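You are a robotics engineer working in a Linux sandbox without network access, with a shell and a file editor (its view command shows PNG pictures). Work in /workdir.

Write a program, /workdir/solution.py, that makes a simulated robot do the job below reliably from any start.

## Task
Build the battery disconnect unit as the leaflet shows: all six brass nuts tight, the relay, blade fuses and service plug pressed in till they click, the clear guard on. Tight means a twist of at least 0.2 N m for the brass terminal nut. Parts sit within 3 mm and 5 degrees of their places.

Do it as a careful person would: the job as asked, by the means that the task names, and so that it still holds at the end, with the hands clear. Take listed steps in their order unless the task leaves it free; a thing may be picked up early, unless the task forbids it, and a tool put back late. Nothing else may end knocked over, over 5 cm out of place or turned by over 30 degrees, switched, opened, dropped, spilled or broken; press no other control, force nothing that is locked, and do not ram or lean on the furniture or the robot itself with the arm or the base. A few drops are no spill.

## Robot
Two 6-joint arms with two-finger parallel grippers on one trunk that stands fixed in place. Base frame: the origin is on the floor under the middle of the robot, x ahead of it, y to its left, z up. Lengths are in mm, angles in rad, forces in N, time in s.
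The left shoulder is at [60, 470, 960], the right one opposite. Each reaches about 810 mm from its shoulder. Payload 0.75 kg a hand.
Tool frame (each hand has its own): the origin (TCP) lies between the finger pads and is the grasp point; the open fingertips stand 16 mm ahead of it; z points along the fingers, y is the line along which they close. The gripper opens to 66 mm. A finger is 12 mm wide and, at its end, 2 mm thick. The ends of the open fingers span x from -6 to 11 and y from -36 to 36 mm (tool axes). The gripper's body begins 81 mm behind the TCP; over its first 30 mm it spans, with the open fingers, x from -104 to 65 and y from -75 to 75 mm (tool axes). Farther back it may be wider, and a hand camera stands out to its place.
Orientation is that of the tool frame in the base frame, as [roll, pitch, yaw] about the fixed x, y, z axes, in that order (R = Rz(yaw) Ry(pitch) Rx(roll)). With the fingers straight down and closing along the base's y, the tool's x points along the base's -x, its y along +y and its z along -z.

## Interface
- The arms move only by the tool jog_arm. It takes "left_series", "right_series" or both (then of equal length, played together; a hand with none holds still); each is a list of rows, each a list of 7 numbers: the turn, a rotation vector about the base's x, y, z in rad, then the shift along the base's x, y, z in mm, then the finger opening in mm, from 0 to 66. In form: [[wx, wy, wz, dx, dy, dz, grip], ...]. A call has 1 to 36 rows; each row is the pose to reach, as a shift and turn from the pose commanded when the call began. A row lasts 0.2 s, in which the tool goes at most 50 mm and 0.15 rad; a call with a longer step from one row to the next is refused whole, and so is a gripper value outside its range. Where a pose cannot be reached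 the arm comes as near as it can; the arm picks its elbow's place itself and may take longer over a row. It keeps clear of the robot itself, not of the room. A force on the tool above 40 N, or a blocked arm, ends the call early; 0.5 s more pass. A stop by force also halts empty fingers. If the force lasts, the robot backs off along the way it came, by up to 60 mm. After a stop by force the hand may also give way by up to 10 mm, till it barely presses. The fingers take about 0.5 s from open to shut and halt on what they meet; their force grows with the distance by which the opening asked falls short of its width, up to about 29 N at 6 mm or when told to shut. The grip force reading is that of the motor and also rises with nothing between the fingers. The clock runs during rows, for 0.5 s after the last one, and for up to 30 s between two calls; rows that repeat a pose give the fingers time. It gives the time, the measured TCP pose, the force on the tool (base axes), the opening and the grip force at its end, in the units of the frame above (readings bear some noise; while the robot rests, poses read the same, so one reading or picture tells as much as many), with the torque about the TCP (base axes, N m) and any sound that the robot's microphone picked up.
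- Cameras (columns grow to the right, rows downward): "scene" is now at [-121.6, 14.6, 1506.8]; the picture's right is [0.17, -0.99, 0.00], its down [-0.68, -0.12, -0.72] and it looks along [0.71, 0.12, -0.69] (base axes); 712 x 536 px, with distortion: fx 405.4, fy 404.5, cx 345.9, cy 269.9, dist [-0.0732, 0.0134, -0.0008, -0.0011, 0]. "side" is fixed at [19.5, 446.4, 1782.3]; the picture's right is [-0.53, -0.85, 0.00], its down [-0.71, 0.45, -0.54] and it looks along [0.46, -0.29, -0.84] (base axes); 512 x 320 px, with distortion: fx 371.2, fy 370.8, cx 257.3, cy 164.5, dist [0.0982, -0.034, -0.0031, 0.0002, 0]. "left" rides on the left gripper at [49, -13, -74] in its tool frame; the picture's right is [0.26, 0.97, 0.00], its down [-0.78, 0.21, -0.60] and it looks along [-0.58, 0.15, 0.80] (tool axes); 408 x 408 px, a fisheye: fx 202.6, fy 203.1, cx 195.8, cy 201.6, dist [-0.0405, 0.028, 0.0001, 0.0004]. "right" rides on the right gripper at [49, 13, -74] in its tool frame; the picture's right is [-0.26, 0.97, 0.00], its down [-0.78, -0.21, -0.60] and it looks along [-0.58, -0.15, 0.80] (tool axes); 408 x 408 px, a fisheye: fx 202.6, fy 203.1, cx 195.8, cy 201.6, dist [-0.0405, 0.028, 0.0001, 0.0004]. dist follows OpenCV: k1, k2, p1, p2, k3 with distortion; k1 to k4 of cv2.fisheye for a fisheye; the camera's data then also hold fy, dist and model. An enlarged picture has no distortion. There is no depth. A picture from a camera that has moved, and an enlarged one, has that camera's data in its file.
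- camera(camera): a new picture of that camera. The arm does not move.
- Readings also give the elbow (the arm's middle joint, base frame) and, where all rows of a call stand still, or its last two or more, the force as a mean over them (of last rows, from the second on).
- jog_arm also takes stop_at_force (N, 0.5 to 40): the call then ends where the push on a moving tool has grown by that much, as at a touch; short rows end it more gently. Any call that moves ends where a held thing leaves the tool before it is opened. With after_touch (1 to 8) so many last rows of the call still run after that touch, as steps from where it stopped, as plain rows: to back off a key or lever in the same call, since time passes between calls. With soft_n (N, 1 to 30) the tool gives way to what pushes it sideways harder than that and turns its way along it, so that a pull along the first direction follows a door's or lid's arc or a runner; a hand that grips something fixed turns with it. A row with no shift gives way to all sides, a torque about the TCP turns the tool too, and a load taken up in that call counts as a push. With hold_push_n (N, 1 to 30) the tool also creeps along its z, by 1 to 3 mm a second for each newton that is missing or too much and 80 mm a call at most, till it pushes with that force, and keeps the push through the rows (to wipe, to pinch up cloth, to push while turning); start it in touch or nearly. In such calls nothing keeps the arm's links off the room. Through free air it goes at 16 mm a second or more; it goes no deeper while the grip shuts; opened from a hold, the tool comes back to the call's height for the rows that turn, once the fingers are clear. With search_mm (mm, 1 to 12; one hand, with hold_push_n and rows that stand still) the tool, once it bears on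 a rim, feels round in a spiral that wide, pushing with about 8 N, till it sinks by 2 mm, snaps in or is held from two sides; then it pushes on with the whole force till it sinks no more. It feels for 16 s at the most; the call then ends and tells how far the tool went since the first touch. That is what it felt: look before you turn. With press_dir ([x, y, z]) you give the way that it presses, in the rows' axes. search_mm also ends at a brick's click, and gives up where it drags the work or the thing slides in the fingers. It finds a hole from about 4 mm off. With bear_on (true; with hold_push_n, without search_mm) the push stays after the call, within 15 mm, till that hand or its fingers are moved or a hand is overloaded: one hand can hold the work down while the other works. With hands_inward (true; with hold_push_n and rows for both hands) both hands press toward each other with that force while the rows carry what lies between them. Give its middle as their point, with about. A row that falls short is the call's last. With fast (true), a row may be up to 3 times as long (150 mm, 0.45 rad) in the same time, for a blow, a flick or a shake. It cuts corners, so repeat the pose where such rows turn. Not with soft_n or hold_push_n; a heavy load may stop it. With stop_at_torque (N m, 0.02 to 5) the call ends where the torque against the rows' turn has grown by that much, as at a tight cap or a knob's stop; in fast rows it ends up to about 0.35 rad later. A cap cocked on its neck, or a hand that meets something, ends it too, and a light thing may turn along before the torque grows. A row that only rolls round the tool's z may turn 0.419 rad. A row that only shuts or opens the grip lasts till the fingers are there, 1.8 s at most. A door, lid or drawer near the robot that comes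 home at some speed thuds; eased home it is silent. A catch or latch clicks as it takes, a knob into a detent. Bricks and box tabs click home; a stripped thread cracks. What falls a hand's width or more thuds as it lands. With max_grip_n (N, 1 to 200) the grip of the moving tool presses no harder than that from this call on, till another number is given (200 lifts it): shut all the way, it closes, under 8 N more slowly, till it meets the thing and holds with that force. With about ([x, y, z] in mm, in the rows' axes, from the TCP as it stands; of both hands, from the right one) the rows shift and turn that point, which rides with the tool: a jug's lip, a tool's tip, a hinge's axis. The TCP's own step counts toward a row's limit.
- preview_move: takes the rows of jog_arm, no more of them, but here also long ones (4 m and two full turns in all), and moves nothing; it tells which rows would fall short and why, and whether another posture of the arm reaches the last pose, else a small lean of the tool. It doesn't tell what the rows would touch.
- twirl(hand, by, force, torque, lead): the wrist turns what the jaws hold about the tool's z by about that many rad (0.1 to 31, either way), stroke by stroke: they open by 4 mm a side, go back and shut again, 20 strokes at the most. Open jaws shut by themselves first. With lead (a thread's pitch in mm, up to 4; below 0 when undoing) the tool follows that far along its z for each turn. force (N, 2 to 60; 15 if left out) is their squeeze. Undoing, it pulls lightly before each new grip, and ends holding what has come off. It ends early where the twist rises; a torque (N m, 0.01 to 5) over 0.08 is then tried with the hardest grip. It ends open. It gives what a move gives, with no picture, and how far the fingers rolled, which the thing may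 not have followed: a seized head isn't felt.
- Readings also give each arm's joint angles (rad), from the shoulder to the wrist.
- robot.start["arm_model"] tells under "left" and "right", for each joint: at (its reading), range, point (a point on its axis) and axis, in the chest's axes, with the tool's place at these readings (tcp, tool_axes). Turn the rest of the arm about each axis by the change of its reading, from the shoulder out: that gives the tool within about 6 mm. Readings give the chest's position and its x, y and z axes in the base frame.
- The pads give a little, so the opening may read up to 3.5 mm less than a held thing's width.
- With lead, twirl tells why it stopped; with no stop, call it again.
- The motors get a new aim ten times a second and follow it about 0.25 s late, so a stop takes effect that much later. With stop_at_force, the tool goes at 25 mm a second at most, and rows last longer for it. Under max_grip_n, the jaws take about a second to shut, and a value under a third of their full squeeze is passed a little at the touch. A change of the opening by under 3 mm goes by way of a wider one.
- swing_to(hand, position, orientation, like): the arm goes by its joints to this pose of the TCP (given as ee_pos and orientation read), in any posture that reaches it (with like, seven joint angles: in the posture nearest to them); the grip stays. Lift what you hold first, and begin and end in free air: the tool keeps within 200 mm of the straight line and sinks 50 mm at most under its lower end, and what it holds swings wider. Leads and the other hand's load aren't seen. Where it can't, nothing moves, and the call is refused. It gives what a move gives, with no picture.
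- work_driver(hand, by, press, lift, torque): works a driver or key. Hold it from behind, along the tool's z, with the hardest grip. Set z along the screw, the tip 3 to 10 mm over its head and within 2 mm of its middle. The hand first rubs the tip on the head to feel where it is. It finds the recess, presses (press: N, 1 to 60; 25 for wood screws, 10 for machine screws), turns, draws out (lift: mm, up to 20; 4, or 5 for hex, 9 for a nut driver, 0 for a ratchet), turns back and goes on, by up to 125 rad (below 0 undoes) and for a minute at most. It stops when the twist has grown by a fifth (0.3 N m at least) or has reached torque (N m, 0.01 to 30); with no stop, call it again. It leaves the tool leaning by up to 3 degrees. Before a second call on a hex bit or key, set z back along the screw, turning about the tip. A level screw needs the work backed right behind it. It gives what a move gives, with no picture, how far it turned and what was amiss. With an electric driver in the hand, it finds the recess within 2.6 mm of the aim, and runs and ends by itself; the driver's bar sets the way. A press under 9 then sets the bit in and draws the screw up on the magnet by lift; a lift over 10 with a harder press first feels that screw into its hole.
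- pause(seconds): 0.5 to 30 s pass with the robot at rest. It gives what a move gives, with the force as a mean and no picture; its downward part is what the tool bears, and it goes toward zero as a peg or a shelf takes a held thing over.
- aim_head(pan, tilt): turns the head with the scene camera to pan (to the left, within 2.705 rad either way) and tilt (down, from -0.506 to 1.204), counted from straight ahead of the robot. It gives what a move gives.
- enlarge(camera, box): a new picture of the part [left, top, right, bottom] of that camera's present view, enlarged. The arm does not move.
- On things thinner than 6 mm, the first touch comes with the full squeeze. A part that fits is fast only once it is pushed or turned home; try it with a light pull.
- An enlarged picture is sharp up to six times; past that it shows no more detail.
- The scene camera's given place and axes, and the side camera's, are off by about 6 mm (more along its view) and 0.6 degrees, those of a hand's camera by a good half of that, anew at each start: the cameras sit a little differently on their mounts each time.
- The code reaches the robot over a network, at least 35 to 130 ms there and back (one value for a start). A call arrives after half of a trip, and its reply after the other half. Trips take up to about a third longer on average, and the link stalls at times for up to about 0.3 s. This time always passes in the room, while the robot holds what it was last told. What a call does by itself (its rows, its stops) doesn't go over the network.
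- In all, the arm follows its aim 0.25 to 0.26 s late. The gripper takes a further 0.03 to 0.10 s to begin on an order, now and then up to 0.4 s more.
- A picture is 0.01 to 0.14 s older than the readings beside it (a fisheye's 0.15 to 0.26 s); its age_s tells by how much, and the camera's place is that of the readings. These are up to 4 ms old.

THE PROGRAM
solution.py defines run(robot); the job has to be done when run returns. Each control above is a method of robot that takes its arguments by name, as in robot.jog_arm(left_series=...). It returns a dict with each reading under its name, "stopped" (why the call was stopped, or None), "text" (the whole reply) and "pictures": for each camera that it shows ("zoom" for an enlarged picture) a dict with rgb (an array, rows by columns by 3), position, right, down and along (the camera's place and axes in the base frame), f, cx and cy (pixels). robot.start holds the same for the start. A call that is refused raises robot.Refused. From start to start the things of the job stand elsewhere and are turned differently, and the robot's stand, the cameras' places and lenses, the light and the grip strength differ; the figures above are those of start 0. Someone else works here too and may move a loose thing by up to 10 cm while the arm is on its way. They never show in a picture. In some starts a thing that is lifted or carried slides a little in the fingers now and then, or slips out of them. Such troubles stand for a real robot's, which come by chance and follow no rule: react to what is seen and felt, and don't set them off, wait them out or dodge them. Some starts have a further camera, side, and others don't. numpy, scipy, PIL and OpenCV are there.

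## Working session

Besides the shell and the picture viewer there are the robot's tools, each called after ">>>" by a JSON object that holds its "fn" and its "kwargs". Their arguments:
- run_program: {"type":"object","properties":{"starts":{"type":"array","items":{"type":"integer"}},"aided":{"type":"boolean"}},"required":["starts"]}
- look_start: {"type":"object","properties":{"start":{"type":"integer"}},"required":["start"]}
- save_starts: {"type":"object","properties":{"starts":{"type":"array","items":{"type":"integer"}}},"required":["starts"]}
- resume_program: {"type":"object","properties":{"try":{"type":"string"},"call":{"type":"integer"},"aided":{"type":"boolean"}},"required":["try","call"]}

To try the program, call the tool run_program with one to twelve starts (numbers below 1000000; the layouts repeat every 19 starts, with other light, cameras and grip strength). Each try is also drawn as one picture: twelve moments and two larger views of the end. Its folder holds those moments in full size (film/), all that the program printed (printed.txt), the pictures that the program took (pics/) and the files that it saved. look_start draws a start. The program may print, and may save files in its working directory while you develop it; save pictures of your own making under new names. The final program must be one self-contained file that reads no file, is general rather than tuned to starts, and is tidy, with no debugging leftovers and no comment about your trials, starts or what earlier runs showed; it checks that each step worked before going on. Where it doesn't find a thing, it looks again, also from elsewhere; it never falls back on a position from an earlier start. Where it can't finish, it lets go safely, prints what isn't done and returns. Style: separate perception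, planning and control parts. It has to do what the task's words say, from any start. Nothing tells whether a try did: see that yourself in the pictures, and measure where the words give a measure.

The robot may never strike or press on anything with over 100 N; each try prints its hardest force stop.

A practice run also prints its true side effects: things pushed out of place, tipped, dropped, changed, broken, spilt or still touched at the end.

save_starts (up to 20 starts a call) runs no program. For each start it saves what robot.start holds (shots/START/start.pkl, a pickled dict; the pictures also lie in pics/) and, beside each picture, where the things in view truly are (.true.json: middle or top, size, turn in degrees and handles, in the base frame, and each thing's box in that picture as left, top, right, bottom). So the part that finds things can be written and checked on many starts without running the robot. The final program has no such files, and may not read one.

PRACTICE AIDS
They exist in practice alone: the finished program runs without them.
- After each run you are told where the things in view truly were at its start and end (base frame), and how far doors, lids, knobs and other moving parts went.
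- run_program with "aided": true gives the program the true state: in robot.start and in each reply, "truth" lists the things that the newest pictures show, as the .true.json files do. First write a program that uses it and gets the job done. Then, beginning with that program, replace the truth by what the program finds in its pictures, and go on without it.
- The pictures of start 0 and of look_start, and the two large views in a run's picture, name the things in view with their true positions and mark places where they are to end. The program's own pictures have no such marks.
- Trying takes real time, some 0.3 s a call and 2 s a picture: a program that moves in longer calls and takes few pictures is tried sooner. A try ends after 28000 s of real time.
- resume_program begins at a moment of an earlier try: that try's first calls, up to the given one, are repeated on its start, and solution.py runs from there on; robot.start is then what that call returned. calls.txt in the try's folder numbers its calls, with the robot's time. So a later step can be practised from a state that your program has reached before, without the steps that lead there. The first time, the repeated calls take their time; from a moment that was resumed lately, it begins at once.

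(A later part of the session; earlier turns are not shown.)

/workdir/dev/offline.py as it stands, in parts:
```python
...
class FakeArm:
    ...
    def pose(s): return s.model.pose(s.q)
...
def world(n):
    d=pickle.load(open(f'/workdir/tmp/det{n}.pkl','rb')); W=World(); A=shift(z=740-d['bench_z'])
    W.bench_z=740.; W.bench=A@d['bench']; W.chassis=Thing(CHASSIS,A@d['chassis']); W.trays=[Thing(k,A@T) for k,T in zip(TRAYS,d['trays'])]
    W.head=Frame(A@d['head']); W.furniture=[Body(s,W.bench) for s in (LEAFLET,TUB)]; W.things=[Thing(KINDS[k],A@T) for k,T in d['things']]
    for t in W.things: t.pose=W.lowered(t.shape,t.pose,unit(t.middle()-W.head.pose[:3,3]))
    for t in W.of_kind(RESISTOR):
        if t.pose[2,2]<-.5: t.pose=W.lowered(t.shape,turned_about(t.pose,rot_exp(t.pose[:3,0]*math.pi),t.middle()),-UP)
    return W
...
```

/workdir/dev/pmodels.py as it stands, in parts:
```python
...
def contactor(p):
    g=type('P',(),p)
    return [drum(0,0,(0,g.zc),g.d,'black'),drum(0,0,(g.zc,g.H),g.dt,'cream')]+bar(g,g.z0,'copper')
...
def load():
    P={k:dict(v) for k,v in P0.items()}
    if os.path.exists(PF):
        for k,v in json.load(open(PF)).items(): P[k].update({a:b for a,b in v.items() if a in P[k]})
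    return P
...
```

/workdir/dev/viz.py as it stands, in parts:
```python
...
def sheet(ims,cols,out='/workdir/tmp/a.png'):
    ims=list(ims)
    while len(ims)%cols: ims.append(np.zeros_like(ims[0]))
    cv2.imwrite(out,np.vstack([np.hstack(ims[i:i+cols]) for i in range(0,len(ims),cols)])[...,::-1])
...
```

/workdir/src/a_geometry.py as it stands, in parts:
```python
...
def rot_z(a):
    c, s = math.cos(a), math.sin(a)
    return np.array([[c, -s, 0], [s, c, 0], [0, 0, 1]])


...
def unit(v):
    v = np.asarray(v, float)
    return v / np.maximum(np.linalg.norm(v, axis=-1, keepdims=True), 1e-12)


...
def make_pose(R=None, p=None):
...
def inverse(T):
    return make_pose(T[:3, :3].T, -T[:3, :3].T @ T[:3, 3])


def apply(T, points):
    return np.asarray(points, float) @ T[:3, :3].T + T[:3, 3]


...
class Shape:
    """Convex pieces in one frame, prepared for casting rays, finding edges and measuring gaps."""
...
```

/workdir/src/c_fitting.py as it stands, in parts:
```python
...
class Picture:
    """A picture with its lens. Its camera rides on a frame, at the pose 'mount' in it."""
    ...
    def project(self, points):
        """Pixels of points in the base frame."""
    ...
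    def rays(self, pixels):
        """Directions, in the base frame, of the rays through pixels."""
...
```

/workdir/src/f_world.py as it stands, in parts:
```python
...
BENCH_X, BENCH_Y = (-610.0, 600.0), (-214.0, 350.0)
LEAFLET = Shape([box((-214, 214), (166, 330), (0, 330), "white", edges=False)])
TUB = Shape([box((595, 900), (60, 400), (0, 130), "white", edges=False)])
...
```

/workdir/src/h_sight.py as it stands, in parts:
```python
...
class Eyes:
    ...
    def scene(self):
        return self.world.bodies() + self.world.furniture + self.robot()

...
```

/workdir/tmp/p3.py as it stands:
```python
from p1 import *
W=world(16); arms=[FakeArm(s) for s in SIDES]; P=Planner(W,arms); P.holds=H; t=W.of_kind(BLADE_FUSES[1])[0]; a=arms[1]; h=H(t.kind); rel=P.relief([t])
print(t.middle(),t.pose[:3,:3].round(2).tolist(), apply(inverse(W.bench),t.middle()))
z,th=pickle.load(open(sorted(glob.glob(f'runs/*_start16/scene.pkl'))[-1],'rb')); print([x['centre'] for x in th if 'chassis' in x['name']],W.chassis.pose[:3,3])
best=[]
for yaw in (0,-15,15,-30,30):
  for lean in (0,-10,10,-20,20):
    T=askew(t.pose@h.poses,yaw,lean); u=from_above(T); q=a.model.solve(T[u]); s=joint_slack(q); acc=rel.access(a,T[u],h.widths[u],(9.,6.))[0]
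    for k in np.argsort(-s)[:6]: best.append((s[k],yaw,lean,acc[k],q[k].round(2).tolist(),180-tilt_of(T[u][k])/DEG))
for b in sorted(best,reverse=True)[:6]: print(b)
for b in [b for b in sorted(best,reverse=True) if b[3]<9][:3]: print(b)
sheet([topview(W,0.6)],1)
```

View /workdir/tmp/a.png

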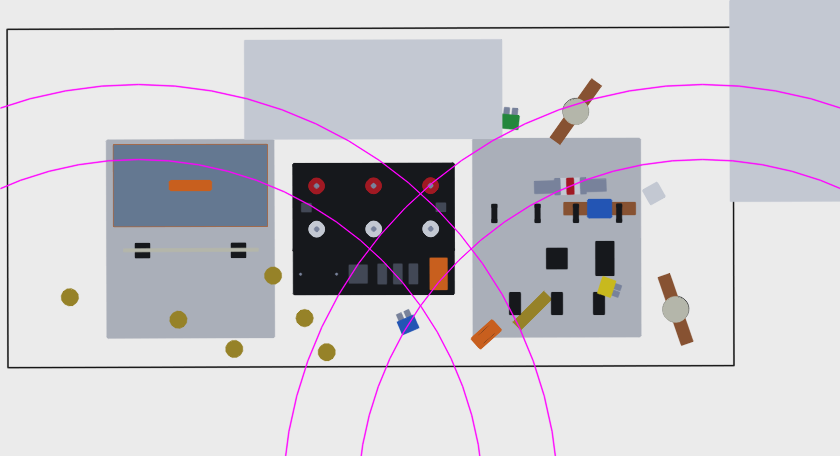

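```bash
cd /workdir; cat > tmp/v11.py <<'E'
from offline import *
z,th=pickle.load(open(sorted(glob.glob(f'runs/*_start16/scene.pkl'))[-1],'rb')); pic=Picture(z); d=pickle.load(open('tmp/det16.pkl','rb')); pic.frame.pose=d['head']
im=pic.rgb.copy()
for x in (-214,214):
    P=pic.project(apply(d['bench'],[(x,166,0),(x,330,0),(x,330,100),(x,166,100),(x,166,0),(-x,166,0)])); cv2.polylines(im,[P.astype(np.int32)],False,(255,0,255),2)
c=pic.project(apply(d['bench'],(214,200,0))).astype(int)
a=im[max(0,c[1]-300):c[1]+300,c[0]-400:c[0]+400]; a=cv2.resize(a,(640,int(640*a.shape[0]/a.shape[1])))
b=cv2.imread('start0/pics/000_side.png')[...,::-1]; e=cv2.imread('start0/pics/000_scene.png')[...,::-1]
def fit(i): i=cv2.resize(i,(640,int(640*i.shape[0]/i.shape[1]))); return np.pad(i,((0,490-i.shape[0]),(0,0),(0,0)))
sheet([fit(a),fit(b),fit(e)],3); print([x for x in th if 'leaf' in x['name'] or 'stand' in x['name']])
E
./py tmp/v11.py
```

```text
[]
```

View /workdir/tmp/a.png

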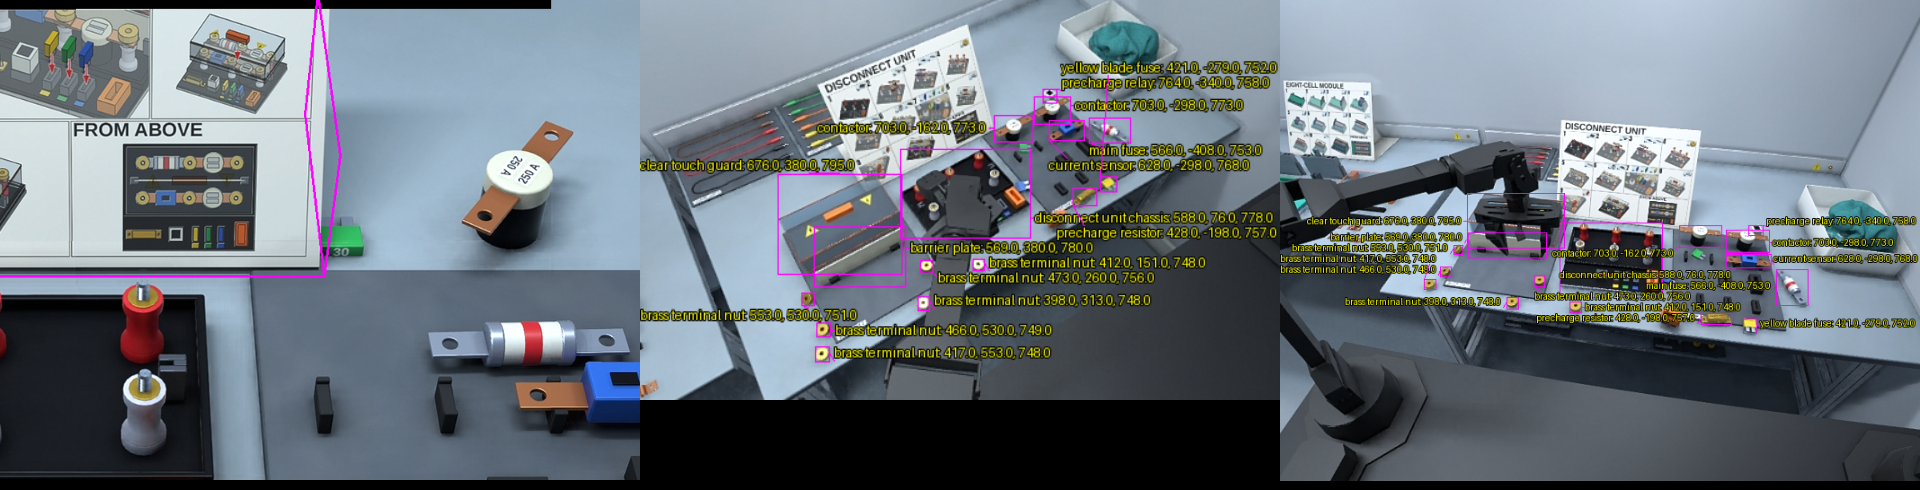

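```bash
cd /workdir; cat > tmp/v12.py <<'E'
from offline import *
from scipy.optimize import least_squares
for n in (0,4,9,12,16,18):
    z,th=pickle.load(open(sorted(glob.glob(f'runs/*_start{n}/scene.pkl'))[-1],'rb')); pic=Picture(z); d=pickle.load(open(f'tmp/det{n}.pkl','rb')); pic.frame.pose=d['head']; B=d['bench']
    g=pic.rgb.astype(float).mean(2)
    def edge(P,dirn):
        a=pic.project(apply(B,P)); b=pic.project(apply(B,np.array(P)+dirn)); u=unit(b-a); s=np.arange(-45,45.)
        px=a+s[:,None]*u
        if px.min()<2 or px[:,0].max()>g.shape[1]-2 or px[:,1].max()>g.shape[0]-2: return None
        v=cv2.remap(g.astype(np.float32),px[None].astype(np.float32),None,cv2.INTER_LINEAR)[0]
        white=np.flatnonzero(v>np.percentile(v[:15],80)-18)
        return px[white.max()]
    pts=[]
    for s in (-1,1):
        for h in (20,40,60,80,100,120,140): pts.append((s,edge((s*210,170+h*.42,h*.9),(s,0,0))))
    for x in range(-150,151,50): pts.append((0,edge((x,170,2),(0,-.42,-.9))))
    pts=[p for p in pts if p[1] is not None]; eye=apply(inverse(B),pic.pose[:3,3]); rays=pic.rays(np.array([p[1] for p in pts]))@B[:3,:3]; S=np.array([p[0] for p in pts])
    def res(v):
        xl,xr,y0,lean=v; nrm=np.array([0,-math.cos(lean),math.sin(lean)]); t=((np.array([0,y0,2])-eye)@nrm)/(rays@nrm); P=eye+t[:,None]*rays
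        return np.where(S<0,P[:,0]-xl,np.where(S>0,P[:,0]-xr,P[:,2]-2))
    r=least_squares(res,[-210,210,170,.4],loss='soft_l1',f_scale=.5); print(n,r.x*[1,1,1,57.3],len(pts),np.median(np.abs(r.fun)).round(2))
E
./py tmp/v12.py; ./py - <<'E'
from rig import *
import glob
fs=sorted(glob.glob('runs/027_start4/film/*'))+sorted(glob.glob('start0/*.png')); print(fs[:20])
E
```

```text
0 [-228.62  209.12  135.26   42.75] 19 0.74
4 [-208.76  204.36  134.9    35.33] 21 0.73
9 [-208.79  208.56  154.25   33.13] 21 0.54
12 [-223.2   212.7   138.2   237.88] 21 2.85
16 [-238.42  216.94  147.72   73.1 ] 21 2.33
18 [-245.    221.75  148.54   78.76] 21 2.86
['runs/027_start4/film/00_295s.png', 'runs/027_start4/film/01_339s.png', 'runs/027_start4/film/02_358s.png', 'runs/027_start4/film/03_399s.png', 'runs/027_start4/film/04_451s.png', 'runs/027_start4/film/05_509s.png', 'runs/027_start4/film/06_535s.png', 'runs/027_start4/film/07_594s.png', 'runs/027_start4/film/08_661s.png', 'runs/027_start4/film/09_734s.png', 'runs/027_start4/film/10_773s.png', 'runs/027_start4/film/11_847s.png']
```

```bash
cd /workdir; cat > tmp/v12.py <<'E'
from offline import *
ims=[]
def draw(pic,B,c,r,size=480):
    s=size/(2*r); o=np.array(c)-r; im=cv2.warpAffine(pic.rgb,np.array([[s,0,-o[0]*s],[0,s,-o[1]*s]]),(size,size),flags=cv2.INTER_CUBIC)
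    for lean,col in ((15,(255,0,0)),(25,(0,200,0)),(35,(0,0,255))):
        L=np.linspace(0,300,7); a=lean*DEG
        for x in (-210,210):
            for p in (pic.project(apply(B,np.c_[L*0+x,170+L*math.sin(a),L*math.cos(a)]))-o)*s: cv2.circle(im,tuple(np.round(p).astype(int)),2,col,-1)
    return im
for n in (4,9):
    z,th=pickle.load(open(sorted(glob.glob(f'runs/*_start{n}/scene.pkl'))[-1],'rb')); pic=Picture(z); d=pickle.load(open(f'tmp/det{n}.pkl','rb')); pic.frame.pose=d['head']; B=d['bench']
    ims.append(draw(pic,B,pic.project(apply(B,(210,200,60))),200))
z,th=pickle.load(open(sorted(glob.glob(f'runs/*_start0/scene.pkl'))[-1],'rb')); d=pickle.load(open(f'tmp/det0.pkl','rb'))
import json
c=[t for t in th if 'chassis' in t['name']][0]; A=make_pose(rot_z(c['yaw']*DEG),[*c['centre'][:2],740])@inverse(d['chassis']); B=A@d['bench']
st=pickle.load(open('shots/0/start.pkl','rb'))
for cam,r in (('scene',100),('side',90)):
    pic=Picture(st['pictures'][cam]); ims.append(draw(pic,B,pic.project(apply(B,(0,230,140))),r))
sheet(ims,4)
E
./py tmp/v12.py
```

```text
(no output)
```

View /workdir/tmp/a.png

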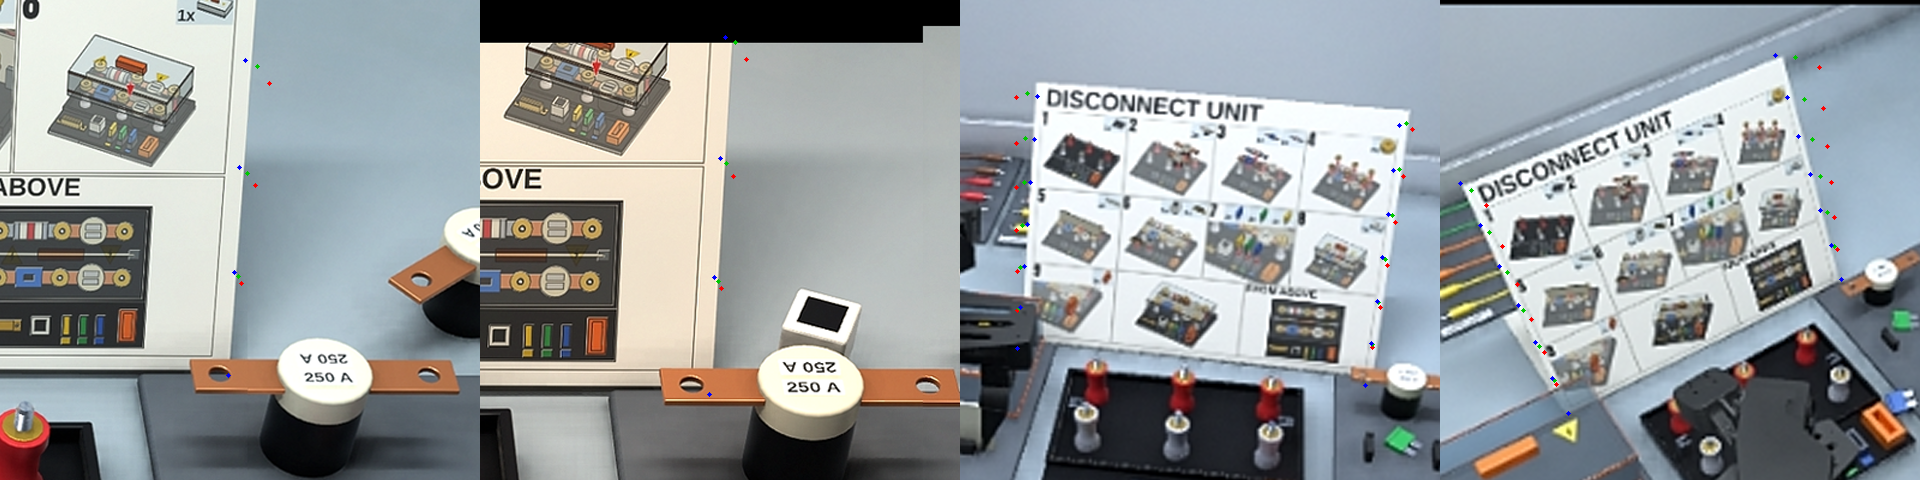

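```bash
cd /workdir; ./py - <<'E'
p='src/f_world.py'; s=open(p).read()
s=s.replace('''LEAFLET = Shape([box((-214, 214), (166, 330), (0, 330), "white", edges=False)])''','''LEAFLET = Shape([box((-212, 212), (y, y + 9), (1.73 * (y - 168), 1.73 * (y - 159)), "white", edges=False) for y in range(168, 330, 8)])''')
open(p,'w').write(s)
E
./py tmp/p3.py | cut -c1-150 | tail -3; ./py tmp/p1.py 16
```

```text
(np.float64(0.10402907781822221), 15, -20, np.float64(inf), [0.48, 1.1, 0.96, -0.07, 0.32, -2.66], 43.531160657012066)
(np.float64(0.10209925721046686), 30, 0, np.float64(inf), [0.51, 1.12, 0.9, -0.31, 0.42, -2.85], 41.613076478455554)
(np.float64(0.10150029666753868), 15, 20, np.float64(inf), [0.48, 1.12, 0.93, -0.06, 0.33, 0.47], 43.531160657012066)
16 26s moves 26 tow 1.32|baco 10:R53>52(q0.82)|yeblfu 15:R4>30 8:R38>52|grblfu FAIL|blblfu inf:[servic]R0>0 4:R45>45
```

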